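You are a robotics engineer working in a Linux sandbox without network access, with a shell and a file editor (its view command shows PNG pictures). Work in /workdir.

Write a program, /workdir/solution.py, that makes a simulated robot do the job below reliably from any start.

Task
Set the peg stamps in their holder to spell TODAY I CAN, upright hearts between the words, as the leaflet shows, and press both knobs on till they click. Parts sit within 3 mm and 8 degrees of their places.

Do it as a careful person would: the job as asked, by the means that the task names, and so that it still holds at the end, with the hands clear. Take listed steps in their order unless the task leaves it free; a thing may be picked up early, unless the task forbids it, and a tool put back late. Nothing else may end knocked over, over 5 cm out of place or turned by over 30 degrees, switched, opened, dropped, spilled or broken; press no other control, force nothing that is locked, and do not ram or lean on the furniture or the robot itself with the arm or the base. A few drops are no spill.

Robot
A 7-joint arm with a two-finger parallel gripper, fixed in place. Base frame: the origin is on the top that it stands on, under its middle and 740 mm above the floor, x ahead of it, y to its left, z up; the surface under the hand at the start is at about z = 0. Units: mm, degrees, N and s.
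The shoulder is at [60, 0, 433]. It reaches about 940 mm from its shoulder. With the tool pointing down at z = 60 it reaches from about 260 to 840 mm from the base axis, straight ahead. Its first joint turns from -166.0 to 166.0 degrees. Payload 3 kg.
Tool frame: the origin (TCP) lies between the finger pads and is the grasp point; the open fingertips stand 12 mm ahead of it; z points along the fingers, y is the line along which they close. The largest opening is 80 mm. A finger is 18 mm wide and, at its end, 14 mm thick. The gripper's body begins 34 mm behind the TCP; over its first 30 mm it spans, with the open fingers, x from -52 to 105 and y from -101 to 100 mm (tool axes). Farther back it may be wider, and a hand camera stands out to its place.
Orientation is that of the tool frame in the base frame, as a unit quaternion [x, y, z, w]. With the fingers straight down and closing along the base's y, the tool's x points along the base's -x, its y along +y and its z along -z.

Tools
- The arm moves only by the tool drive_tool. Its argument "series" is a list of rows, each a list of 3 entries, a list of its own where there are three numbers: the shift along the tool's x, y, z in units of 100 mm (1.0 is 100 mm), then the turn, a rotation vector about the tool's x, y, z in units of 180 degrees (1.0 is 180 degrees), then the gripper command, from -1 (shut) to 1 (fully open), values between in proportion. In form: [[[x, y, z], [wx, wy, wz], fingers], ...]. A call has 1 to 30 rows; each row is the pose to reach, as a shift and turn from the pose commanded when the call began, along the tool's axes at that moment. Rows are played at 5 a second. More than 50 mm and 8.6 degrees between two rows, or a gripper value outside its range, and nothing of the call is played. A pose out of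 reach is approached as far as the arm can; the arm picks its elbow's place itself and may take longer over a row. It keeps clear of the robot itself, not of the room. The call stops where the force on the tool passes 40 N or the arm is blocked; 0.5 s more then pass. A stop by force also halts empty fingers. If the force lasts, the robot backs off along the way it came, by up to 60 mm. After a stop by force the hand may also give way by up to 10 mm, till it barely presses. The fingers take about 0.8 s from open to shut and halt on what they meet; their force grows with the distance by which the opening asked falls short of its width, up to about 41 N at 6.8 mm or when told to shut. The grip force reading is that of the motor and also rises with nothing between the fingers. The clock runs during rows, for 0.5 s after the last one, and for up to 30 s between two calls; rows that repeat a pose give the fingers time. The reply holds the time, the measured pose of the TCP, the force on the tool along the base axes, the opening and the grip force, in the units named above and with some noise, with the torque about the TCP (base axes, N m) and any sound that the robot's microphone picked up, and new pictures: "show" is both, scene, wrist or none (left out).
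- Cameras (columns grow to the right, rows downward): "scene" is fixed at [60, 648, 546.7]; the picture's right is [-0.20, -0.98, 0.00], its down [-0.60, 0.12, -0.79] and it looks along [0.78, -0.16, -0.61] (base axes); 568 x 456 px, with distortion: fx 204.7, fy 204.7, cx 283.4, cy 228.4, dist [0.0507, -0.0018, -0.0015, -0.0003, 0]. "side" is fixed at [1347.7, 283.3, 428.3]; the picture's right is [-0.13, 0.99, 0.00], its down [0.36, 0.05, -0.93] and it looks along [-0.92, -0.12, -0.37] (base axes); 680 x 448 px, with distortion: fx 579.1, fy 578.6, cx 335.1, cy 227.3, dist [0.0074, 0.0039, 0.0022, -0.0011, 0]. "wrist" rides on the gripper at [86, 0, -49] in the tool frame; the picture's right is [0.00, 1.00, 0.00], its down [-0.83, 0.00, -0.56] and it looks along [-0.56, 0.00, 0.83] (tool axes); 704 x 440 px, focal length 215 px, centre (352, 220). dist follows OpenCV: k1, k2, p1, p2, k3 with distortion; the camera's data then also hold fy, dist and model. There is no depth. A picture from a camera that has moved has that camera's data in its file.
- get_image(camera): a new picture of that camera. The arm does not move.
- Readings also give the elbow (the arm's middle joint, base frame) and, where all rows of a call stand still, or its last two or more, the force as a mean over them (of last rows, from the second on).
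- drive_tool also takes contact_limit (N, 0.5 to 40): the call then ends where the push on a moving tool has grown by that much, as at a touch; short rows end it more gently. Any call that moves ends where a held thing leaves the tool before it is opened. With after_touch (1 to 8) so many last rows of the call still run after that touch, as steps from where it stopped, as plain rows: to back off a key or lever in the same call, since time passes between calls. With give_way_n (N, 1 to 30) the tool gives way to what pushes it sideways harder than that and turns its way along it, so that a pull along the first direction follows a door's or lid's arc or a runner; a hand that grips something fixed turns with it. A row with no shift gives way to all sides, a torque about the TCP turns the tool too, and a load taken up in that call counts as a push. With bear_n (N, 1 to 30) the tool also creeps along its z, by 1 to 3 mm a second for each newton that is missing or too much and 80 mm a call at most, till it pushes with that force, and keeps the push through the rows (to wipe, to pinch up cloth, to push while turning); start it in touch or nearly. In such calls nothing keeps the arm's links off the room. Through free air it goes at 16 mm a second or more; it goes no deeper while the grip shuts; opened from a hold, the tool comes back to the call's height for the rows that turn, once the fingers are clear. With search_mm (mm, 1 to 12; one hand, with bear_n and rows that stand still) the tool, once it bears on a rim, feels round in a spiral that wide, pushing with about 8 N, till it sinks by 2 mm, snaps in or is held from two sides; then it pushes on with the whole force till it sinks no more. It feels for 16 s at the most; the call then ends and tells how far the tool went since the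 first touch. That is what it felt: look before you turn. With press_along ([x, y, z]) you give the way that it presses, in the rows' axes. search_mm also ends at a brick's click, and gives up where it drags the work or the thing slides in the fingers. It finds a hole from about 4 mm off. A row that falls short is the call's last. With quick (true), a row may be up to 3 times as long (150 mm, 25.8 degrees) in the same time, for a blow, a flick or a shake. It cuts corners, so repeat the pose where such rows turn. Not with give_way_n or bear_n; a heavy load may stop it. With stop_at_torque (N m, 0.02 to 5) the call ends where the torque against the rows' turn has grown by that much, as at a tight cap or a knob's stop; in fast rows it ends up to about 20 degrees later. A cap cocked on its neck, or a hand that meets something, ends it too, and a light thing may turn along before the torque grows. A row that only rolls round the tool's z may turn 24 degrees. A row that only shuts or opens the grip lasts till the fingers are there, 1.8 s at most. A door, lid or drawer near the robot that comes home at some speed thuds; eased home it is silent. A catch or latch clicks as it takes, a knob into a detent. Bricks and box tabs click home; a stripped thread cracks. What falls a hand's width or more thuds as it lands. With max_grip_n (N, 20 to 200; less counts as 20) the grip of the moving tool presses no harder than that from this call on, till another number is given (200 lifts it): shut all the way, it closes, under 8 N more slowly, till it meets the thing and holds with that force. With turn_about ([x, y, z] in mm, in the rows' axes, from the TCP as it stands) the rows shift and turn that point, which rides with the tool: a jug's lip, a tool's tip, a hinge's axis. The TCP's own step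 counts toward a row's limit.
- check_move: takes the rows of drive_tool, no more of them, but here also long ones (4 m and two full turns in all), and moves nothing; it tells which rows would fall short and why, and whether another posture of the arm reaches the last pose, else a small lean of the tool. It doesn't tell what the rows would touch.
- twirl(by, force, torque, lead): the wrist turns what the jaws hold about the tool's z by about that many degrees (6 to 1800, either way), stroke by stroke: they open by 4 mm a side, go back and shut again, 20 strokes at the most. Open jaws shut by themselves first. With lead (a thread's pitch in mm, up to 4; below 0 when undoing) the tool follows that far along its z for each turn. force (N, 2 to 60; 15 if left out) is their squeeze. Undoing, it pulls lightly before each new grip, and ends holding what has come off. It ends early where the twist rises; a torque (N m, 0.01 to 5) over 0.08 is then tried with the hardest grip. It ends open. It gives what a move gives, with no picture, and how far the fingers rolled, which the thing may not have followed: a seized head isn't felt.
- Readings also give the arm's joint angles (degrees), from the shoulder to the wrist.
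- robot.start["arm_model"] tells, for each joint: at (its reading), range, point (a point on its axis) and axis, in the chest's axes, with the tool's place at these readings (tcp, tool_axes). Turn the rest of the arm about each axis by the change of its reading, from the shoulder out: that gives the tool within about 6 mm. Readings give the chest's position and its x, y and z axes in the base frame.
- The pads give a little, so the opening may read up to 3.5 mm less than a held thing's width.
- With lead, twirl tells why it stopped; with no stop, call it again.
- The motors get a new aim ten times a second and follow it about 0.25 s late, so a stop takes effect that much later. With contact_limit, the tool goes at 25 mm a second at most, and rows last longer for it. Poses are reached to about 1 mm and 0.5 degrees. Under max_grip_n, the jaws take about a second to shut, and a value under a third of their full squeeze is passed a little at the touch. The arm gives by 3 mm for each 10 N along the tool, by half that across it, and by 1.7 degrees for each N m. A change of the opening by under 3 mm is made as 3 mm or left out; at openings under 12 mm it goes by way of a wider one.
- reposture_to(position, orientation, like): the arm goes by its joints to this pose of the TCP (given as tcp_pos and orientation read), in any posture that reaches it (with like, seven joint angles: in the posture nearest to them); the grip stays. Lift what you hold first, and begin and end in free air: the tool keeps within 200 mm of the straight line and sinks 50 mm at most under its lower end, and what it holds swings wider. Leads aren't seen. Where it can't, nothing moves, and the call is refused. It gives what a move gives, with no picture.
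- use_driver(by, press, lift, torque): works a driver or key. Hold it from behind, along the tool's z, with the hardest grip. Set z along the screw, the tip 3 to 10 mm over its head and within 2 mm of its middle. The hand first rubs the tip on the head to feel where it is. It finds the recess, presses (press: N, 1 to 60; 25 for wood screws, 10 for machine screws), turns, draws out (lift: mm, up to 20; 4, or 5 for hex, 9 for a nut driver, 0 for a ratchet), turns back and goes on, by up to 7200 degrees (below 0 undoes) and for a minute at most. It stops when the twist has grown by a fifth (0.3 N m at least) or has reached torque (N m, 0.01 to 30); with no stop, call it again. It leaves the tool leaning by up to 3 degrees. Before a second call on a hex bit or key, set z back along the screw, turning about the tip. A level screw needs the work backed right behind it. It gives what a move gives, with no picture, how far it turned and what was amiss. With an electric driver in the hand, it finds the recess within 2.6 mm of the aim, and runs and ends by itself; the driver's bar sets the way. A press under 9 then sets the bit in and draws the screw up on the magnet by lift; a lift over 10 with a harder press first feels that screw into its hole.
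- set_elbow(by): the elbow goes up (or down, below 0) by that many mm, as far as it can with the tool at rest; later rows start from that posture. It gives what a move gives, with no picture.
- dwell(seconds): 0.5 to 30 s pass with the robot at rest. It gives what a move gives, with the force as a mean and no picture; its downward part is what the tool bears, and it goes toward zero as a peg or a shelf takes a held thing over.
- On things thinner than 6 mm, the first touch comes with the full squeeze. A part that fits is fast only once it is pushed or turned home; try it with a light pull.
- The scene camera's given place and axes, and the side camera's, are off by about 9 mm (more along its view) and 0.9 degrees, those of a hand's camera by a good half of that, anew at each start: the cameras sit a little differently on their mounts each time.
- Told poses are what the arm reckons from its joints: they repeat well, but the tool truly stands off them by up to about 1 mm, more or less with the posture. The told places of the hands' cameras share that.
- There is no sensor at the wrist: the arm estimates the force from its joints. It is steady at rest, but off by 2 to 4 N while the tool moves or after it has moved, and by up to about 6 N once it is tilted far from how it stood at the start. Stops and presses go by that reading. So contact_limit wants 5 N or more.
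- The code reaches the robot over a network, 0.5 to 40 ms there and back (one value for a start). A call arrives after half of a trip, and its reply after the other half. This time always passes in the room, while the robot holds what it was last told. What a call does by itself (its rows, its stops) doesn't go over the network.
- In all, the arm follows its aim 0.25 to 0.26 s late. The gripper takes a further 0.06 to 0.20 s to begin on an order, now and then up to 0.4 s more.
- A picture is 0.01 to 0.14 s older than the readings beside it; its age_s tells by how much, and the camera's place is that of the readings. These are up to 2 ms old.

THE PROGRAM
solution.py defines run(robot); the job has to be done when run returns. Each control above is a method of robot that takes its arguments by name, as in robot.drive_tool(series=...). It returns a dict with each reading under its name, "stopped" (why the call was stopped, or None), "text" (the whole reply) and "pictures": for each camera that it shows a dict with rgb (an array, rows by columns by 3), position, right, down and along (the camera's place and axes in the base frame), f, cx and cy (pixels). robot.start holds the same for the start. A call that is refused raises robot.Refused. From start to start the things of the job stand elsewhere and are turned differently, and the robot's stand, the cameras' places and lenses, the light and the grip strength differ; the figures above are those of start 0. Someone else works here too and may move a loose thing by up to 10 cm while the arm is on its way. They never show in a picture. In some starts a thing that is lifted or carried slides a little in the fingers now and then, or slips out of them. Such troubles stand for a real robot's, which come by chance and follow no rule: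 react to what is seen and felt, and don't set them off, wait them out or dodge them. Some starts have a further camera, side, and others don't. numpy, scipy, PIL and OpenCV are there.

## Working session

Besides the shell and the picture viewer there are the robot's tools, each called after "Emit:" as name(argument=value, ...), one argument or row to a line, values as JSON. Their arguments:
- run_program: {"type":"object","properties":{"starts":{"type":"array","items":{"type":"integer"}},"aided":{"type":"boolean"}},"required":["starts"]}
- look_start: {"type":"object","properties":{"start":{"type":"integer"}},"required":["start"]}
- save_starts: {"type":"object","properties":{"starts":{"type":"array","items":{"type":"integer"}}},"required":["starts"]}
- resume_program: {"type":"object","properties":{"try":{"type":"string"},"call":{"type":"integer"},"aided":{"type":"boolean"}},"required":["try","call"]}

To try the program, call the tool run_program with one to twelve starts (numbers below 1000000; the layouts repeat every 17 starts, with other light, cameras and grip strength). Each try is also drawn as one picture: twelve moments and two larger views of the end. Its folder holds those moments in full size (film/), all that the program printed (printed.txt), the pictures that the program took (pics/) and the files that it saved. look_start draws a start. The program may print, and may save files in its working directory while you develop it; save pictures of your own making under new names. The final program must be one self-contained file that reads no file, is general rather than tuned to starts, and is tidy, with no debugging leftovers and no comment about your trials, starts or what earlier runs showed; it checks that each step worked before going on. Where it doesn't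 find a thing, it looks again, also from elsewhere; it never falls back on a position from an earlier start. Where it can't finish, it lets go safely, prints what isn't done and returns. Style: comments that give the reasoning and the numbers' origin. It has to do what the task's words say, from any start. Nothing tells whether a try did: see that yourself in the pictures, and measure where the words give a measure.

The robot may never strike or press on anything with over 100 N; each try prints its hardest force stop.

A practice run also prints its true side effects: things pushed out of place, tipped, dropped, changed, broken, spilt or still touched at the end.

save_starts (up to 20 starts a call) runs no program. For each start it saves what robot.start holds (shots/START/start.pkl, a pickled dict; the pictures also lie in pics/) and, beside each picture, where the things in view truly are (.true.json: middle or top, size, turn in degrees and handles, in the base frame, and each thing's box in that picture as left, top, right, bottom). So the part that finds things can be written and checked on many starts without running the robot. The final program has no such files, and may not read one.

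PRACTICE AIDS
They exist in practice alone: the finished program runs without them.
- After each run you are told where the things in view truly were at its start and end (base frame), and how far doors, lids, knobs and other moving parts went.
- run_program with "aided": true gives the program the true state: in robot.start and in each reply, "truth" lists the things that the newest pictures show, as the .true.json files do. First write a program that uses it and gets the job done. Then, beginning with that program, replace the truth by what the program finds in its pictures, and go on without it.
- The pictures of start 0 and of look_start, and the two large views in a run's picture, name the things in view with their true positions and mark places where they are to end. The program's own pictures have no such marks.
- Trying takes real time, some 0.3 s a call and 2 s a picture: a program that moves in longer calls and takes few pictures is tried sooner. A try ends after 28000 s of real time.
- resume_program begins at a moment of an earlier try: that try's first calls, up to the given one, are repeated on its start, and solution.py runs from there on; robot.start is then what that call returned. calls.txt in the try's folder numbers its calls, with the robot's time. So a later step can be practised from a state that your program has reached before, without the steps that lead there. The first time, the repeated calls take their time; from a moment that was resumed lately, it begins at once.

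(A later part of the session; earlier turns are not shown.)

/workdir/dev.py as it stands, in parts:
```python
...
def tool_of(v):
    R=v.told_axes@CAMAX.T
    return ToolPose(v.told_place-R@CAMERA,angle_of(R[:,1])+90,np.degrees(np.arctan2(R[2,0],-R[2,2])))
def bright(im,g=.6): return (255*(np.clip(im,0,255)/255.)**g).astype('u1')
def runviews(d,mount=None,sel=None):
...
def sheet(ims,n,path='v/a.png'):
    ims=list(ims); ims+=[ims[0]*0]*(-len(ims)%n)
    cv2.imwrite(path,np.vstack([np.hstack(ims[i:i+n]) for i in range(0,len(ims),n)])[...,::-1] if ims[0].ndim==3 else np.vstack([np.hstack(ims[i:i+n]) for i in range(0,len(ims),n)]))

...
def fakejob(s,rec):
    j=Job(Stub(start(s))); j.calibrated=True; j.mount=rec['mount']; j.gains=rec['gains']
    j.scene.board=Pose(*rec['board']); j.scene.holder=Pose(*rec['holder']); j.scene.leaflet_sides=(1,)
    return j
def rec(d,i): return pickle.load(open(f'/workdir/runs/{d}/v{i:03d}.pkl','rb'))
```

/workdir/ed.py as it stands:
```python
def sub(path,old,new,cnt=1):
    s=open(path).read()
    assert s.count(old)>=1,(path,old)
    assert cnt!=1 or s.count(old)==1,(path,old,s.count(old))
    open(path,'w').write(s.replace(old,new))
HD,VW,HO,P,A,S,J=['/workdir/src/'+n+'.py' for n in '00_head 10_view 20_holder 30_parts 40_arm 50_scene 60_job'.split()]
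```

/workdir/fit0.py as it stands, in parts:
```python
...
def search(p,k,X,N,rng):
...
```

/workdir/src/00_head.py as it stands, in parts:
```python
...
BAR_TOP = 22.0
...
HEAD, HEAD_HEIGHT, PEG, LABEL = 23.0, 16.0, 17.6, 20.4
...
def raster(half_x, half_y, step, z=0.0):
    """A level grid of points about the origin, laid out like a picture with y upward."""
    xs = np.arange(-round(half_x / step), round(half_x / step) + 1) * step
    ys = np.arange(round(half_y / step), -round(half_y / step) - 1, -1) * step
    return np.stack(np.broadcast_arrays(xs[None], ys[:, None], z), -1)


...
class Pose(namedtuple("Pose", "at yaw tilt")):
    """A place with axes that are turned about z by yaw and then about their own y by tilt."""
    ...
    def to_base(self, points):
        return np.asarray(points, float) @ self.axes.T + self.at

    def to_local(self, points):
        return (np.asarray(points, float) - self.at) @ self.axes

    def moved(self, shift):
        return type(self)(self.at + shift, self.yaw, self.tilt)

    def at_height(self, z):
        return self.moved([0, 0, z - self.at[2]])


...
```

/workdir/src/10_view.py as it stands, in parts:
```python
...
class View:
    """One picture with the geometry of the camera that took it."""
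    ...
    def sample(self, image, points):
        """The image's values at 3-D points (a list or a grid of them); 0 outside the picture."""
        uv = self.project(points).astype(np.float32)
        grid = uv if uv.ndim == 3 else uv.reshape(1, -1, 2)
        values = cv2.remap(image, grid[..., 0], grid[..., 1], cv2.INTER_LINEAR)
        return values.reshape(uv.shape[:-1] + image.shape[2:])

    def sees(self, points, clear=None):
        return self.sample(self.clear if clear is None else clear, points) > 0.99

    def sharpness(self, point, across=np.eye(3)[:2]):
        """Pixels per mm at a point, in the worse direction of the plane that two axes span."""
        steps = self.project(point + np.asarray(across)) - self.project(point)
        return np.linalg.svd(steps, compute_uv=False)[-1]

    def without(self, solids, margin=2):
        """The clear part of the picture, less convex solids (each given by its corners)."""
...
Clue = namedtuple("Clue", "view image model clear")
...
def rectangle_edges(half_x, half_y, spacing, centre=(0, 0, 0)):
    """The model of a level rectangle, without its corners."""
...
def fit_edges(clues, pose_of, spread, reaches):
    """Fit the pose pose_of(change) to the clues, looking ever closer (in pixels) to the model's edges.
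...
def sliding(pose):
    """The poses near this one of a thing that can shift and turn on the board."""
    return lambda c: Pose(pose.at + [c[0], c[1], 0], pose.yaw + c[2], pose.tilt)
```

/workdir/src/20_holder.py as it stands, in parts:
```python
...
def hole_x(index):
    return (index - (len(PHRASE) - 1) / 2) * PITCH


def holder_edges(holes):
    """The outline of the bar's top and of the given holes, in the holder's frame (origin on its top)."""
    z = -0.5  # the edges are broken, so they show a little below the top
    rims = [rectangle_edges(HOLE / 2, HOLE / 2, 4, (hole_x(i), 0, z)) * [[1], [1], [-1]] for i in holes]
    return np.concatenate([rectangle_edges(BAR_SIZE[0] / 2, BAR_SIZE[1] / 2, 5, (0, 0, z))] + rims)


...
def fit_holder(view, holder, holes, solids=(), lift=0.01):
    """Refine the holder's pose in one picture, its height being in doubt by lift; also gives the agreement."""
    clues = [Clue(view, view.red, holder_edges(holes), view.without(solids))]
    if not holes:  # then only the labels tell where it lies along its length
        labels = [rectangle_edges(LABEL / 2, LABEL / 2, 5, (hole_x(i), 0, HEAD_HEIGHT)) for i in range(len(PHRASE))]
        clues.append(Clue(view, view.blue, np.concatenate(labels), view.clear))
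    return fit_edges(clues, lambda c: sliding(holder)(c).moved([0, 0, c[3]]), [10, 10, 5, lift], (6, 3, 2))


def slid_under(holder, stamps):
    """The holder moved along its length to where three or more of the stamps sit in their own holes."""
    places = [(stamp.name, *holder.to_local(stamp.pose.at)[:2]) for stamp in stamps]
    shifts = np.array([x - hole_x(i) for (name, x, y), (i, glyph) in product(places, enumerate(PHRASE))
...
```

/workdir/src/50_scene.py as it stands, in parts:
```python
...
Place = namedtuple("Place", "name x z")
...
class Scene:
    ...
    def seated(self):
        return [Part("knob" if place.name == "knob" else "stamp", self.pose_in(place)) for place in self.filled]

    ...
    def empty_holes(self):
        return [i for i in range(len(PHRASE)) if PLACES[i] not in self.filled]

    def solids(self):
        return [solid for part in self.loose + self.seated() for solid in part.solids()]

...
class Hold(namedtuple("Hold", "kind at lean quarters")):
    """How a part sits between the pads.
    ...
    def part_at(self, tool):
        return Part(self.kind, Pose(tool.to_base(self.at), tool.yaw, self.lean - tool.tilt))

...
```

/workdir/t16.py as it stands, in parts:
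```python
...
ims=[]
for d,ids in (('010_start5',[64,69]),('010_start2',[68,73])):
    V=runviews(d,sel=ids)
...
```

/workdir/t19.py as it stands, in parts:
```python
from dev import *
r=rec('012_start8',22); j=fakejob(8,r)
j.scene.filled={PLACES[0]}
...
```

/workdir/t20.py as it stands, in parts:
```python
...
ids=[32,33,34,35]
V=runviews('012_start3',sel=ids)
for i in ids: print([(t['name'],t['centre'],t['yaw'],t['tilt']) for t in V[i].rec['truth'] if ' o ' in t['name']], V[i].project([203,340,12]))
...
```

View /workdir/v/a.png

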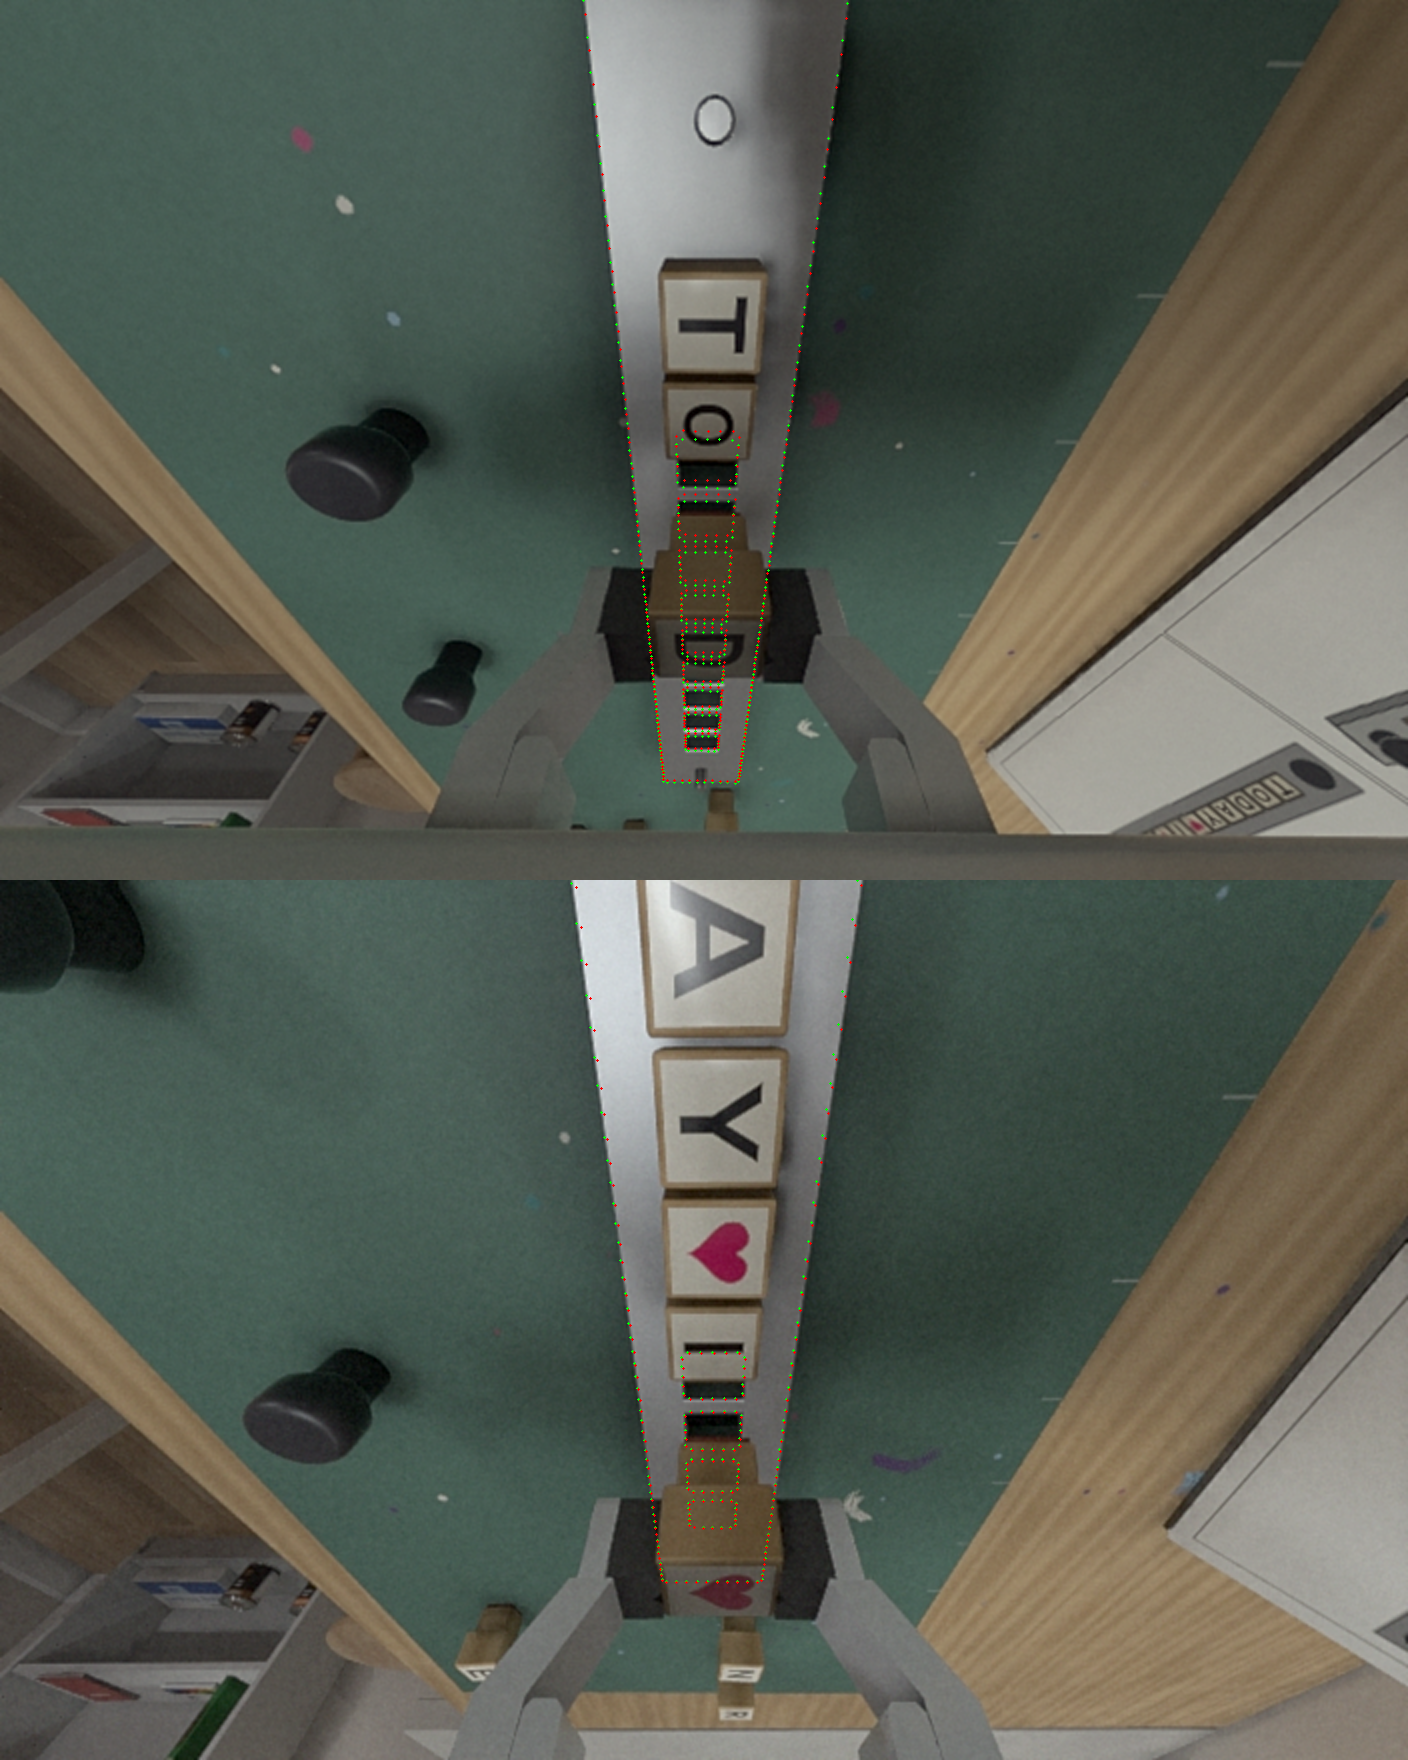

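```bash
cd /workdir && python3 - <<'E'
from ed import *
sub(HO,'''    clues = [Clue(view, view.red, holder_edges(holes), view.without(solids))]
    if not holes:  # then only the labels tell where it lies along its length
        labels = [rectangle_edges(LABEL / 2, LABEL / 2, 5, (hole_x(i), 0, HEAD_HEIGHT)) for i in range(len(PHRASE))]
        clues.append(Clue(view, view.blue, np.concatenate(labels), view.clear))
    return fit_edges(clues, lambda c: sliding(holder)(c).moved([0, 0, c[3]]), [10, 10, 5, lift], (6, 3, 2))
''','''    clues = [Clue(view, view.red, holder_edges(holes), view.without(solids))]
    # Stamps hide the holes behind them, so the sides of their labels help to tell where the bar lies lengthwise.
    labels = [rectangle_edges(LABEL / 2, LABEL / 2, 4, (hole_x(i), 0, HEAD_HEIGHT))
              for i in range(len(PHRASE)) if i not in holes]
    if labels:
        edges = np.concatenate(labels)
        clues.append(Clue(view, view.blue, edges[edges[:, 2, 0] != 0], view.clear))
    pose, share = fit_edges(clues, lambda c: sliding(holder)(c).moved([0, 0, c[3]]), [10, 10, 5, lift], (6, 3, 2))
    return pose.at_height(BAR_TOP), share
''')
E
cat > t22.py <<'E'
from dev import *
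import re
def items(d):
    # pictures followed by a holder fit, with the filled places at that time
    L=open(f'runs/{d}/log.txt').read().split('\n'); filled=set(); pic=None; cal=False; last=None; out=[]
    for n,l in enumerate(L):
        if l.startswith('cal'): cal=True
        if l.startswith('  pic'): pic=int(l.split()[1])
        if l.startswith('seat Place'):
            m=re.search(r"name='(.*)', x=(.*), z=(.*)\) short",l); last=Place(m[1],float(m[2]),float(m[3]))
            if last.name=='knob': filled.add(last)
        if l.startswith('seated'): filled.add(last)
        if l.startswith('holder') and cal:
            x=[float(k) for k in re.findall(r'-?\d+\.\d*',l)]
            out.append((pic,set(filled),np.array(x[:3]),x[-1],last if L[n+1].startswith('seated') else None))
    return out
if __name__=='__main__':
  for d in sys.argv[1:]:
    I=items(d); V=runviews(d,sel=[i[0] for i in I]); j=fakejob(int(d.split('start')[1]),V[I[-1][0]].rec); print(d)
    for pic,filled,old,osh,just in I:
        v=V[pic]; r=v.rec; j.scene.holder=Pose(*r['holder']).at_height(22); j.scene.filled=filled|({just} if just else set())
        if r['hold']: v.clear=v.without(Hold(*r['hold']).part_at(tool_of(v)).solids(),6)
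        t=[t for t in r['truth'] if t['name']=='stamp holder']
        sc=j.scene
        p,sh=fit_holder(v,sc.holder,sc.empty_holes(),[s for q in sc.seated() for s in q.solids()])
        T=Pose(t[0]['centre'] if t else p.at,p.yaw)
        print(' ',pic,len(filled),'H' if r['hold'] else ' ','old',T.to_local(old)[:2],osh,'new',T.to_local(p.at)[:2],round(sh,2),T.at[:2])
E
python3 t22.py 011_start13 011_start9 012_start10 012_start0
```

```text
011_start13
  7 0   old [0.08 0.41] 1.0 new [0.08 0.41] 1.0 [ 512. -183.]
  13 0 H old [0.43 0.61] 0.96 new [0.44 0.61] 0.96 [ 512. -183.]
  14 0   old [0.33 0.79] 0.86 new [0.41 0.79] 0.94 [ 512. -183.]
  17 1 H old [0.75 0.74] 0.98 new [0.59 0.73] 0.98 [ 512. -183.]
  18 1   old [0.58 0.37] 0.92 new [0.73 0.37] 0.97 [ 512. -183.]
  21 2 H old [-2.5   0.48] 0.93 new [0.59 0.47] 0.82 [ 512. -183.]
  22 2   old [0.07 0.64] 0.9 new [0.52 0.64] 0.89 [ 512. -183.]
  28 3 H old [-0.28  0.59] 1.0 new [0.58 0.59] 0.87 [ 512. -183.]
  29 3   old [-0.45  0.64] 0.87 new [0.38 0.64] 0.87 [ 512. -183.]
  35 4 H old [0.31 0.4 ] 0.98 new [0.77 0.4 ] 0.9 [ 512. -183.]
  36 4   old [-0.04  0.52] 0.88 new [0.77 0.52] 0.92 [ 512. -183.]
  39 5 H old [0.33 0.45] 0.98 new [0.55 0.44] 0.97 [ 512. -183.]
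  40 5   old [-0.15  0.42] 0.89 new [0.16 0.43] 0.92 [ 512. -183.]
  43 6 H old [0.45 0.5 ] 0.97 new [0.46 0.51] 0.97 [ 512. -183.]
  44 6   old [0.65 0.3 ] 0.92 new [0.57 0.29] 0.95 [ 512. -183.]
  47 7 H old [0.32 0.47] 1.0 new [0.15 0.47] 0.88 [ 512. -183.]
  48 7   old [0.33 0.28] 0.89 new [0.29 0.28] 0.91 [ 512. -183.]
  51 8 H old [0.35 0.43] 1.0 new [0.42 0.43] 0.89 [ 512. -183.]
  52 8   old [0.29 0.59] 0.85 new [0.7 0.6] 0.83 [ 512. -183.]
  58 9 H old [ 0.06 -0.07] 0.99 new [ 0.04 -0.07] 1.0 [ 512. -183.]
  59 9   old [ 0.14 -0.08] 0.89 new [ 0.19 -0.08] 0.97 [ 512. -183.]
  62 10 H old [ 0.35 -0.04] 0.99 new [ 0.36 -0.02] 0.99 [ 512. -183.]
  63 10   old [ 0.   -0.04] 0.9 new [ 0.15 -0.03] 0.94 [ 512. -183.]
  66 11 H old [-0.23  0.92] 0.99 new [-0.35  0.86] 0.95 [ 512. -183.]
  69 12 H old [0.36 0.42] 0.93 new [0.37 0.41] 0.89 [ 512. -183.]
  70 13   old [0.03 0.64] 0.91 new [0.17 0.56] 0.86 [ 512. -183.]
011_start9
  7 0   old [0.71 0.94] 1.0 new [0.71 0.94] 1.0 [ 494. -231.]
  13 0 H old [1.17 0.84] 0.87 new [1.16 0.84] 0.86 [ 494. -231.]
  14 0   old [1.5  0.91] 0.9 new [1.53 0.91] 0.95 [ 494. -231.]
  17 1 H old [1.23 1.06] 0.98 new [0.8  1.04] 0.82 [ 494. -231.]
  18 1   old [1.43 0.95] 0.92 new [1.47 0.95] 0.94 [ 494. -231.]
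  21 2 H old [1.21 0.96] 0.97 new [1.35 0.92] 0.84 [ 494. -231.]
  22 2   old [1.09 0.92] 0.9 new [1.18 0.92] 0.88 [ 494. -231.]
  25 3 H old [1.14 0.83] 0.99 new [0.62 0.84] 0.86 [ 494. -231.]
  26 3   old [1.24 0.98] 0.93 new [0.52 0.93] 0.89 [ 494. -231.]
  29 4 H old [1.38 1.23] 0.98 new [1.1  1.21] 0.88 [ 494. -231.]
  30 4   old [1.14 1.24] 0.93 new [1.21 1.23] 0.85 [ 494. -231.]
  33 5 H old [1.63 1.01] 0.95 new [1.11 1.1 ] 0.97 [ 494. -231.]
  34 5   old [1.57 1.04] 0.88 new [1.33 1.13] 0.91 [ 494. -231.]
  40 6 H old [1.33 0.98] 1.0 new [0.96 0.99] 0.98 [ 494. -231.]
  41 6   old [1.77 1.01] 0.92 new [1.1  1.01] 0.91 [ 494. -231.]
  44 7 H old [2.43 1.27] 0.86 new [1.79 1.44] 0.91 [ 494. -231.]
  45 7   old [1.53 0.49] 0.91 new [1.11 0.46] 0.93 [ 493. -230.]
  48 8 H old [1.77 0.39] 0.99 new [0.94 0.29] 0.82 [ 493. -230.]
  49 8   old [1.99 0.77] 0.81 new [1.12 0.56] 0.88 [ 493. -230.]
  56 9 H old [1.46 0.64] 1.0 new [0.81 0.49] 0.88 [ 493. -230.]
  57 9   old [1.89 0.44] 0.77 new [1.16 0.66] 0.9 [ 493. -230.]
  60 10 H old [1.22 0.53] 0.94 new [0.43 0.31] 0.81 [ 493. -230.]
  61 10   old [1.85 0.62] 0.8 new [0.61 0.38] 0.81 [ 493. -230.]
  64 11 H old [ 1.13 -0.16] 0.96 new [ 0.53 -0.16] 0.86 [ 493. -230.]
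  67 12 H old [0.35 0.89] 0.78 new [0.38 0.46] 0.83 [ 493. -230.]
  68 13   old [0.8  0.28] 0.9 new [0.82 0.19] 0.86 [ 493. -230.]
012_start10
  7 0   old [-0.69 -0.14] 1.0 new [-0.69 -0.14] 1.0 [437. 325.]
  16 0 H old [-0.08  2.29] 1.0 new [-0.07  2.31] 0.98 [437. 325.]
  17 0   old [-0.12  2.2 ] 0.87 new [-0.09  2.21] 0.97 [437. 325.]
  20 1 H old [-0.24  1.47] 0.88 new [-0.23  1.46] 0.87 [437. 325.]
  21 1   old [-0.46  1.8 ] 0.82 new [-0.49  1.8 ] 0.88 [437. 325.]
  24 2 H old [-1.98  1.46] 0.93 new [-0.59  1.46] 0.93 [437. 325.]
  25 2   old [-0.68  1.23] 0.9 new [-0.57  1.22] 0.92 [437. 325.]
  31 3 H old [-0.14  0.88] 0.96 new [-0.44  0.87] 0.99 [437. 325.]
  32 3   old [-0.33  1.09] 0.91 new [-0.5   1.09] 0.94 [437. 325.]
  35 4 H old [-0.35  0.69] 0.98 new [-0.67  0.69] 1.0 [437. 325.]
  36 4   old [-0.43  0.86] 0.91 new [-0.6   0.87] 0.97 [437. 325.]
  39 5 H old [-0.34  0.35] 0.98 new [-0.77  0.36] 0.96 [437. 325.]
  40 5   old [-0.21  0.52] 0.89 new [-0.61  0.52] 0.95 [437. 325.]
  43 6 H old [ 0.21 -0.03] 0.98 new [ 0.21 -0.02] 0.97 [437. 325.]
  44 6   old [ 4.98 -0.2 ] 0.82 new [ 0.83 -0.23] 0.83 [432. 322.]
  48 7   old [-0.94 -0.2 ] 0.94 new [ 6.46 -0.21] 0.64 [432. 322.]
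  60 7 H old [-0.72 -0.37] 1.0 new [-0.59 -0.37] 0.92 [432. 322.]
  61 7   old [-0.44 -0.55] 0.87 new [-0.46 -0.55] 0.94 [432. 322.]
  64 8 H old [-0.46 -0.46] 1.0 new [-0.58 -0.46] 0.95 [432. 322.]
  65 8   old [-0.55 -0.52] 0.87 new [-0.64 -0.52] 0.94 [432. 322.]
  68 9 H old [-0.64 -1.66] 0.94 new [-0.66 -1.67] 0.88 [432. 322.]
  69 9   old [-0.7  -1.43] 0.87 new [-0.61 -1.37] 0.98 [432. 322.]
  72 10 H old [-0.46 -1.61] 1.0 new [-0.42 -1.6 ] 1.0 [432. 322.]
  73 10   old [-0.34 -1.71] 0.88 new [-0.08 -1.72] 0.91 [432. 322.]
  76 11 H old [-0.21 -1.31] 0.32 new [-0.1  2.7] 0.93 [432. 322.]
  77 11 H old [-0.8  -0.11] 0.91 new [-0.73 -0.14] 0.89 [432. 322.]
  78 11 H old [-0.17  2.85] 1.0 new [-0.15  2.82] 1.0 [432. 322.]
  81 12 H old [-0.06 -0.52] 0.26 new [-0.21  7.07] 0.36 [432. 322.]
  82 12 H old [-0.75 -0.08] 0.93 new [-0.72 -0.1 ] 0.89 [432. 322.]
  83 12 H old [-0.12 -1.69] 0.84 new [-0.1  -1.74] 0.85 [432. 322.]
  84 13   old [-1.01  0.09] 0.91 new [-0.96  0.05] 0.89 [432. 322.]
012_start0
  7 0   old [-0.53  0.59] 1.0 new [-0.53  0.59] 1.0 [527. 105.]
  19 0 H old [-0.03  1.25] 0.9 new [-0.04  1.26] 0.9 [527. 105.]
  20 0   old [0.42 1.12] 0.82 new [-0.03  1.12] 0.88 [527. 105.]
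  23 1 H old [0.5  0.59] 0.9 new [0.5  0.59] 0.91 [527. 105.]
  24 1   old [ 0.62 -0.03] 0.81 new [ 0.62 -0.02] 0.88 [527. 103.]
  27 2 H old [ 0.53 -0.15] 1.0 new [ 0.52 -0.15] 1.0 [527. 103.]
  28 2   old [ 0.81 -0.24] 0.92 new [ 0.77 -0.24] 0.95 [527. 103.]
  31 3 H old [ 0.56 -0.12] 0.88 new [ 0.55 -0.12] 0.88 [527. 103.]
  32 3   old [ 0.47 -0.19] 0.83 new [ 0.89 -0.2 ] 0.87 [527. 103.]
  38 4 H old [ 0.66 -0.32] 1.0 new [ 0.66 -0.32] 1.0 [527. 103.]
  39 4   old [1.06 0.02] 0.94 new [1.11 0.05] 0.97 [527. 103.]
  42 5 H old [ 0.66 -0.55] 0.99 new [ 0.65 -0.55] 0.99 [527. 103.]
  43 5   old [ 0.95 -0.35] 0.93 new [ 0.95 -0.35] 0.99 [527. 103.]
  46 6 H old [ 0.64 -0.66] 1.0 new [ 1.05 -0.66] 0.9 [527. 103.]
  47 6   old [ 0.59 -0.68] 0.89 new [ 0.36 -0.68] 0.91 [527. 103.]
  50 7 H old [ 0.72 -0.71] 1.0 new [ 0.7  -0.72] 0.99 [527. 103.]
  51 7   old [ 0.6  -0.64] 0.94 new [ 0.55 -0.64] 0.91 [527. 103.]
  54 8 H old [ 0.44 -0.73] 1.0 new [ 0.51 -0.73] 0.99 [527. 103.]
  55 8   old [ 0.46 -0.82] 0.9 new [ 0.5  -0.86] 0.96 [527. 103.]
  58 9 H old [ 0.76 -0.96] 1.0 new [ 0.1  -0.94] 0.76 [527. 103.]
  59 9   old [ 1.12 -1.06] 0.86 new [ 0.16 -1.06] 0.86 [527. 103.]
  65 10 H old [ 0.39 -1.13] 1.0 new [ 1.05 -1.13] 0.95 [527. 103.]
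  66 10   old [ 0.33 -1.22] 0.91 new [ 0.87 -1.26] 0.92 [527. 103.]
  69 11 H old [0.33 0.18] 0.99 new [0.34 0.25] 0.99 [527. 103.]
  72 12 H old [ 0.6  -1.33] 0.92 new [ 0.64 -1.25] 0.9 [527. 103.]
  73 13   old [ 1.14 -0.23] 0.91 new [ 1.12 -0.19] 0.88 [527. 103.]
```

```bash
cd /workdir && python3 - <<'E'
from dev import *
import re
for d in ['012_start10','012_start0','011_start9','012_start4','012_start6']:
    L=open(f'runs/{d}/log.txt').read().split('\n'); print(d)
    for n,l in enumerate(L):
        if l.startswith('cal'): print(l)
        if l.startswith('  pic'): pic=int(l.split()[1])
        if l.startswith('  mv'): mv=l
        if l.startswith('holder') and (pic<8 or not L[n+1].startswith('seated')):
            r=rec(d,pic); v=View(r['pic']); t=tool_of(v)
            print('  ',pic,'tool',t.at.round(),round(t.yaw),round(t.tilt),'yaw',re.search(r'yaw=(\S+),',l)[1][:7],l.split()[-1],re.search(r'q (\[.*?\])',mv)[1])
E
```

```text
012_start10
   2 tool [470. 291. 160.] 132 0 yaw 42.0690 1.0 [44, 23, -8, 136, 8, 22, 77]
   3 tool [440. 310. 118.] 132 0 yaw 42.1619 1.0 [46, 28, -6, 136, 10, 16, 80]
   4 tool [442. 336. 118.] 222 0 yaw 42.0413 0.98 [29, 30, 10, 133, -17, 18, 12]
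   5 tool [416. 338. 118.] -48 0 yaw 42.2023 0.98 [41, 28, 2, 136, -4, 16, -85]
   6 tool [425. 322.  97.] 42 15 yaw 42.1197 0.98 [46, 35, -14, 138, -52, -12, -134]
cal [ 4.33  5.03 -1.42 -0.49  0.58 -0.4 ] Pose(at=array([436.62, 324.89,  22.  ]), yaw=42.708611893249504, tilt=0.0) [1.   0.98 1.   1.  ]
   7 tool [470. 292. 160.] 132 0 yaw 42.6704 1.0 [60, 24, -21, 135, 23, 23, 67]
   16 tool [344. 240.  80.] 223 0 yaw 42.6951 1.0 [40, 28, 0, 155, -2, -3, 0]
   20 tool [362. 259.  81.] 43 -10 yaw 42.7192 0.88 [34, 28, 4, 145, -10, 17, -175]
   24 tool [380. 276.  80.] 223 0 yaw 42.6991 0.93 [43, 30, -1, 146, 7, 4, -8]
   31 tool [397. 291.  80.] 223 0 yaw 42.6677 0.96 [46, 31, -3, 142, 13, 6, -12]
   35 tool [417. 307.  80.] 223 0 yaw 42.6761 0.98 [46, 33, -3, 138, 10, 9, -10]
   39 tool [435. 325.  79.] 223 0 yaw 42.6875 0.98 [45, 35, -3, 133, 8, 12, -8]
   43 tool [456. 344.  83.] 42 -20 yaw 42.6778 0.98 [33, 42, 8, 113, -8, 47, -176]
   48 tool [470. 292. 159.] 132 0 yaw 42.9325 0.94 [49, 23, -12, 136, 13, 22, 74]
   60 tool [469. 355.  79.] 223 0 yaw 42.9283 1.0 [39, 39, 2, 124, -4, 17, 1]
   64 tool [486. 373.  80.] 223 0 yaw 42.9243 1.0 [26, 42, 13, 118, -24, 22, 14]
   68 tool [504. 388.  83.] 43 20 yaw 42.8907 0.94 [39, 44, -3, 124, -26, -8, -159]
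   72 tool [523. 405.  80.] 43 0 yaw 42.9897 1.0 [27, 47, 13, 107, -21, 28, -168]
   76 tool [313. 210.  93.] 43 0 yaw 42.9124 0.32 [40, 24, -8, 161, -34, -6, -157]
   77 tool [470. 292. 160.] 132 0 yaw 42.9755 0.91 [48, 23, -11, 136, 12, 22, 74]
   78 tool [312. 211.  94.] 223 -3 yaw 42.9900 1.0 [44, 24, -8, 164, -19, -12, 12]
   81 tool [547. 431.  95.] 223 0 yaw 44.5806 0.26 [31, 48, 10, 100, -15, 32, 8]
   82 tool [469. 290. 160.] 132 0 yaw 42.9353 0.93 [44, 22, -7, 136, 7, 22, 78]
   83 tool [548. 429.  94.] 222 0 yaw 42.8797 0.84 [31, 48, 10, 100, -14, 32, 8]
   84 tool [470. 291. 159.] 132 0 yaw 42.9386 0.91 [44, 23, -8, 136, 8, 21, 77]
012_start0
   2 tool [524. 153. 159.] -88 0 yaw 182.111 1.0 [9, 21, 8, 139, -9, 20, -67]
   3 tool [522. 124. 117.] -88 0 yaw 182.104 0.99 [8, 27, 6, 139, -11, 14, -68]
   4 tool [504. 105. 117.] 2 0 yaw 182.125 0.96 [7, 25, 5, 143, -10, 12, -162]
   5 tool [524.  87. 118.] 92 0 yaw 182.101 1.0 [25, 27, -11, 140, 20, 14, 84]
   6 tool [525. 105.  98.] 182 15 yaw 182.082 1.0 [4, 33, 7, 128, -3, 34, 12]
cal [-4.13 -0.73 -0.75  0.12 -0.11  0.04] Pose(at=array([527.05, 104.62,  22.  ]), yaw=182.0322780308785, tilt=0.0) [0.99 0.98 1.   0.95]
   7 tool [525. 154. 160.] -88 0 yaw 181.986 1.0 [11, 21, 6, 138, -7, 21, -69]
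   19 tool [652. 108.  81.] 182 0 yaw 182.111 0.9 [-3, 45, 12, 111, -19, 26, 21]
   23 tool [625. 108.  80.] 182 0 yaw 182.100 0.9 [-2, 42, 11, 116, -19, 23, 22]
   27 tool [602. 105.  80.] 182 0 yaw 181.736 1.0 [24, 40, -11, 121, 21, 20, -6]
   31 tool [575. 105.  82.] 182 -10 yaw 181.804 0.88 [21, 38, -5, 132, 24, 1, -9]
   38 tool [550. 104.  80.] 182 0 yaw 181.783 1.0 [24, 36, -9, 131, 22, 15, -6]
   42 tool [526. 103.  80.] 182 0 yaw 181.764 0.99 [26, 34, -9, 136, 25, 12, -8]
   46 tool [502. 102.  83.] 2 -20 yaw 181.744 1.0 [-4, 35, 14, 128, -9, 38, -164]
   50 tool [477. 102.  82.] 182 10 yaw 181.686 1.0 [18, 30, -3, 140, 11, 21, 3]
   54 tool [451. 102.  80.] 181 0 yaw 181.736 1.0 [7, 29, 3, 149, -24, 2, 32]
   58 tool [427. 101.  81.] 2 -10 yaw 181.778 1.0 [-15, 30, 22, 147, -35, 18, -143]
   65 tool [400. 100.  80.] 2 0 yaw 181.778 1.0 [17, 27, 0, 158, 3, -5, -167]
   69 tool [688. 108.  94.] 2 0 yaw 181.748 0.99 [11, 46, -1, 104, 1, 30, -173]
   72 tool [365.  98.  95.] 2 0 yaw 181.705 0.92 [18, 22, -1, 164, -4, -7, -161]
   73 tool [524. 154. 160.] -88 0 yaw 181.614 0.91 [20, 21, -2, 139, 2, 20, -75]
011_start9
   2 tool [ 493. -276.  160.] 88 0 yaw 358.898 0.95 [-24, 24, -8, 134, 9, 23, 53]
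   3 tool [ 498. -252.  118.] 89 0 yaw 358.782 0.94 [-23, 30, -6, 134, 10, 17, 53]
   4 tool [ 517. -234.  117.] 179 0 yaw 358.914 0.98 [-38, 31, 9, 132, -15, 19, -15]
   5 tool [ 499. -215.  117.] 269 0 yaw 358.709 0.93 [-30, 28, 3, 137, -7, 15, -110]
   6 tool [ 503. -204.   98.] -26 15 yaw 358.792 1.0 [-20, 34, -12, 139, -44, -11, -139]
cal [-1.55 -6.37  3.29  0.04 -0.74  0.11] Pose(at=array([ 494.69, -230.32,   22.  ]), yaw=358.47384298557506, tilt=0.0) [1.   0.98 1.   1.  ]
   7 tool [ 492. -275.  160.] 88 0 yaw 358.532 1.0 [-24, 24, -8, 134, 8, 23, 54]
   13 tool [ 370. -227.   80.] 179 0 yaw 358.496 0.87 [-31, 28, 0, 152, 21, 0, -51]
   17 tool [ 396. -227.   78.] 178 -1 yaw 358.487 0.98 [-29, 30, 0, 149, 23, 1, -51]
   21 tool [ 422. -228.   79.] 178 0 yaw 358.434 0.97 [-25, 31, -4, 145, 19, 5, -45]
   25 tool [ 445. -229.   80.] 178 10 yaw 358.499 0.99 [-10, 33, -16, 137, 15, 20, -37]
   29 tool [ 470. -228.   79.] 179 0 yaw 358.485 0.98 [-30, 33, 1, 138, -1, 9, -27]
   33 tool [ 496. -230.   79.] 178 0 yaw 358.536 0.95 [-28, 35, 0, 134, -1, 12, -25]
   40 tool [ 520. -231.   79.] 178 0 yaw 358.504 1.0 [-27, 36, 0, 130, 0, 14, -25]
   44 tool [ 546. -231.   79.] 178 0 yaw 358.508 0.86 [-26, 38, 0, 125, 1, 17, -24]
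   48 tool [ 569. -231.   80.] 178 0 yaw 358.451 0.99 [-24, 40, 0, 121, 0, 20, -23]
   56 tool [ 595. -232.   80.] 179 0 yaw 358.436 1.0 [-48, 46, 22, 113, -36, 28, 3]
   60 tool [ 620. -233.   80.] 179 0 yaw 358.430 0.94 [-23, 45, 0, 110, 0, 25, -21]
   64 tool [ 331. -223.   91.] 178 0 yaw 358.508 0.96 [-41, 24, 1, 160, -1, -4, -37]
   67 tool [ 657. -234.   93.] 179 0 yaw 358.378 0.78 [-23, 47, 2, 103, -2, 30, -19]
   68 tool [ 493. -275.  160.] 88 0 yaw 358.536 0.9 [-30, 24, -2, 134, 2, 22, 57]
012_start4
   2 tool [ 538. -212.  160.] 222 0 yaw 131.949 1.0 [-27, 24, 3, 132, -3, 24, -64]
   3 tool [ 520. -227.  118.] 222 0 yaw 132.020 1.0 [-29, 30, 2, 132, -4, 18, -65]
   4 tool [ 493. -225.  118.] -48 0 yaw 131.996 0.97 [-33, 28, 4, 137, -8, 15, -154]
   5 tool [ 492. -252.  118.] 42 0 yaw 132.150 0.97 [-16, 30, -11, 134, 19, 18, 94]
   6 tool [ 507. -241.   97.] 132 15 yaw 131.986 1.0 [-38, 36, 8, 122, 0, 37, 18]
cal [ 0.47 -0.47 -5.98  0.33  0.01  0.27] Pose(at=array([ 501.83, -241.46,   22.  ]), yaw=131.77515031913737, tilt=0.0) [0.99 0.98 1.   1.  ]
   7 tool [ 537. -212.  160.] 222 0 yaw 131.877 1.0 [-31, 25, 6, 132, -7, 23, -61]
   16 tool [ 585. -335.   80.] -48 0 yaw 131.805 1.0 [-43, 47, 10, 106, -15, 28, -154]
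   20 tool [ 567. -315.   80.] -48 0 yaw 131.787 1.0 [-42, 44, 10, 112, -16, 25, -153]
   27 tool [ 552. -296.   80.] 132 0 yaw 131.844 0.97 [-3, 46, -25, 115, 41, 28, -10]
   31 tool [ 533. -277.   82.] 132 -10 yaw 131.890 0.92 [-23, 39, -6, 128, 2, 3, 18]
   35 tool [ 518. -260.   82.] 132 -10 yaw 131.810 0.86 [-22, 37, -6, 133, 5, 1, 17]
   39 tool [ 502. -242.   81.] 132 0 yaw 131.820 0.94 [-24, 35, -3, 132, 9, 13, 13]
   43 tool [ 484. -222.   80.] 132 0 yaw 131.824 0.99 [-24, 34, -2, 137, 9, 10, 14]
   47 tool [ 470. -206.   83.] 132 20 yaw 131.805 1.0 [-25, 34, -3, 128, 14, 38, 8]
   51 tool [ 451. -186.   80.] 132 0 yaw 131.809 1.0 [-33, 31, 4, 144, -17, 6, 36]
   55 tool [ 435. -168.   81.] 132 0 yaw 131.970 1.0 [-30, 29, 2, 148, -18, 2, 37]
   59 tool [ 419. -149.   80.] 132 0 yaw 132.007 0.99 [-19, 28, 0, 152, 14, 0, 14]
   63 tool [ 608. -363.   95.] 132 -1 yaw 132.023 0.83 [-26, 49, -8, 99, 10, 32, 8]
   66 tool [ 394. -121.   94.] 132 0 yaw 131.915 0.98 [-18, 24, 2, 158, 17, -2, 15]
   67 tool [ 537. -213.  159.] 222 0 yaw 131.992 0.67 [-38, 25, 12, 132, -12, 24, -57]
   68 tool [ 490. -255.  160.] 42 0 yaw 131.959 0.89 [-21, 22, -9, 137, 9, 21, 100]
012_start6
   2 tool [ 528. -223.  159.] 225 0 yaw 134.950 1.0 [-34, 24, 8, 133, -8, 23, -65]
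   3 tool [ 512. -243.  118.] 225 0 yaw 134.999 0.99 [-35, 30, 6, 132, -9, 18, -66]
   4 tool [ 486. -244.  118.] -45 0 yaw 134.907 0.97 [-36, 28, 5, 137, -9, 15, -158]
   5 tool [ 486. -269.  118.] 45 0 yaw 134.902 1.0 [-18, 30, -12, 133, 20, 18, 89]
   6 tool [ 501. -259.   97.] 135 15 yaw 134.971 1.0 [-38, 36, 6, 121, 0, 38, 13]
cal [ 2.35 -0.09  0.77 -0.13  0.14 -0.09] Pose(at=array([ 497.45, -254.36,   22.  ]), yaw=135.08504949331834, tilt=0.0) [0.99 1.   1.   1.  ]
   7 tool [ 528. -224.  159.] 225 0 yaw 135.064 1.0 [-33, 24, 6, 133, -7, 23, -65]
   13 tool [ 586. -343.   80.] -45 0 yaw 135.084 0.85 [-24, 47, -8, 105, 13, 29, -177]
   17 tool [ 569. -324.   79.] -45 0 yaw 135.077 0.81 [-24, 45, -8, 110, 13, 26, -176]
   30 tool [ 549. -305.   82.] -45 20 yaw 135.095 0.99 [-29, 44, -11, 119, -68, -5, -102]
   34 tool [ 532. -288.   82.] -45 20 yaw 135.088 1.0 [-20, 41, -10, 132, -4, -12, -158]
   43 tool [ 514. -270.   80.] -45 10 yaw 135.075 1.0 [-28, 38, -3, 132, -11, 1, -155]
   47 tool [ 497. -254.   82.] -45 0 yaw 135.094 0.98 [-36, 35, 4, 132, -9, 13, -159]
   51 tool [ 479. -238.   83.] -45 -10 yaw 135.115 1.0 [-44, 35, 12, 130, -10, 26, -160]
   63 tool [ 463. -220.   82.] 135 20 yaw 135.080 1.0 [-31, 35, 1, 127, 7, 37, 8]
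   67 tool [ 444. -202.   81.] 135 0 yaw 135.094 0.99 [-40, 31, 6, 143, -30, 7, 40]
   71 tool [ 425. -186.   81.] 135 0 yaw 135.087 0.99 [-38, 30, 4, 147, -31, 4, 42]
   75 tool [ 408. -168.   80.] 135 0 yaw 135.118 0.97 [-26, 28, 0, 153, -4, -1, 22]
   79 tool [ 611. -370.   94.] 135 0 yaw 135.162 0.83 [-35, 50, 1, 97, -1, 33, 12]
   82 tool [ 383. -139.   90.] 135 0 yaw 135.167 0.91 [-22, 25, -1, 159, 0, -4, 22]
   83 tool [ 528. -224.  160.] 225 0 yaw 135.241 0.66 [-31, 24, 5, 133, -5, 23, -67]
   84 tool [ 483. -269.  160.] 45 0 yaw 135.124 0.89 [-23, 22, -8, 136, 8, 22, 97]
```

```bash
cd /workdir && python3 - <<'E'
import re,glob,numpy as np
np.set_printoptions(suppress=True,precision=2)
R=[]
for f in glob.glob('runs/01[012]_*/log.txt'):
    L=open(f).read().split('\n')
    for n,l in enumerate(L):
        if l.startswith('seat Place') and 'contact_limit' in L[n-1] and 'err' in L[n-2]:
            e=lambda s:[float(k) for k in re.search(r'err \[(.*?)\]',s)[1].split()]
            R.append(e(L[n-2])[:2]+e(L[n-1])[:2]+[float(re.search(r'short (\S+)',l)[1])>5,'knob' in l])
R=np.array(R); print(len(R),'miss stamps',R[R[:,5]==0,4].mean(),'knobs',R[R[:,5]==1,4].mean())
for m in (0,1):
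    S=R[R[:,4]==m]; print(m,len(S),'above',S[:,:2].std(0),'contact',S[:,2:4].std(0),'diff',(S[:,2:4]-S[:,:2]).std(0))
E
```

```text
145 miss stamps 0.08943089430894309 knobs 0.36363636363636365
0 126 above [0.4  0.44] contact [0.36 0.33] diff [0.44 0.43]
1 19 above [0.57 0.63] contact [0.75 0.61] diff [0.49 0.47]
```

```bash
cd /workdir && cat > t23.py <<'E'
from dev import *
ims=[]
for d in ['012_start0','012_start1','012_start3','012_start4','012_start6','012_start7','012_start8','012_start10','011_start9','011_start13','011_start16','010_start2','010_start5']:
    V=runviews(d,sel=range(12)); B=Pose(*V[11].rec['board']); V=[v for v in V if v]
    g=B.to_base(raster(420,90,1.5,-6)+[0,230,0])
    best=max(V,key=lambda v:v.sees(g)[60:100,130:430].sum()*v.sharpness(B.to_base([0,230,0])))
    im=bright(best.sample(best.rgb,g)*best.sees(g)[...,None],.7).copy()
    cv2.putText(im,d+' %d'%V.index(best),(5,12),0,.45,(255,255,0))
    im[int((320-165)/1.5)]=(255,0,0)
    ims.append(im)
sheet(ims,2)
E
python3 t23.py
```

```text
(no output)
```

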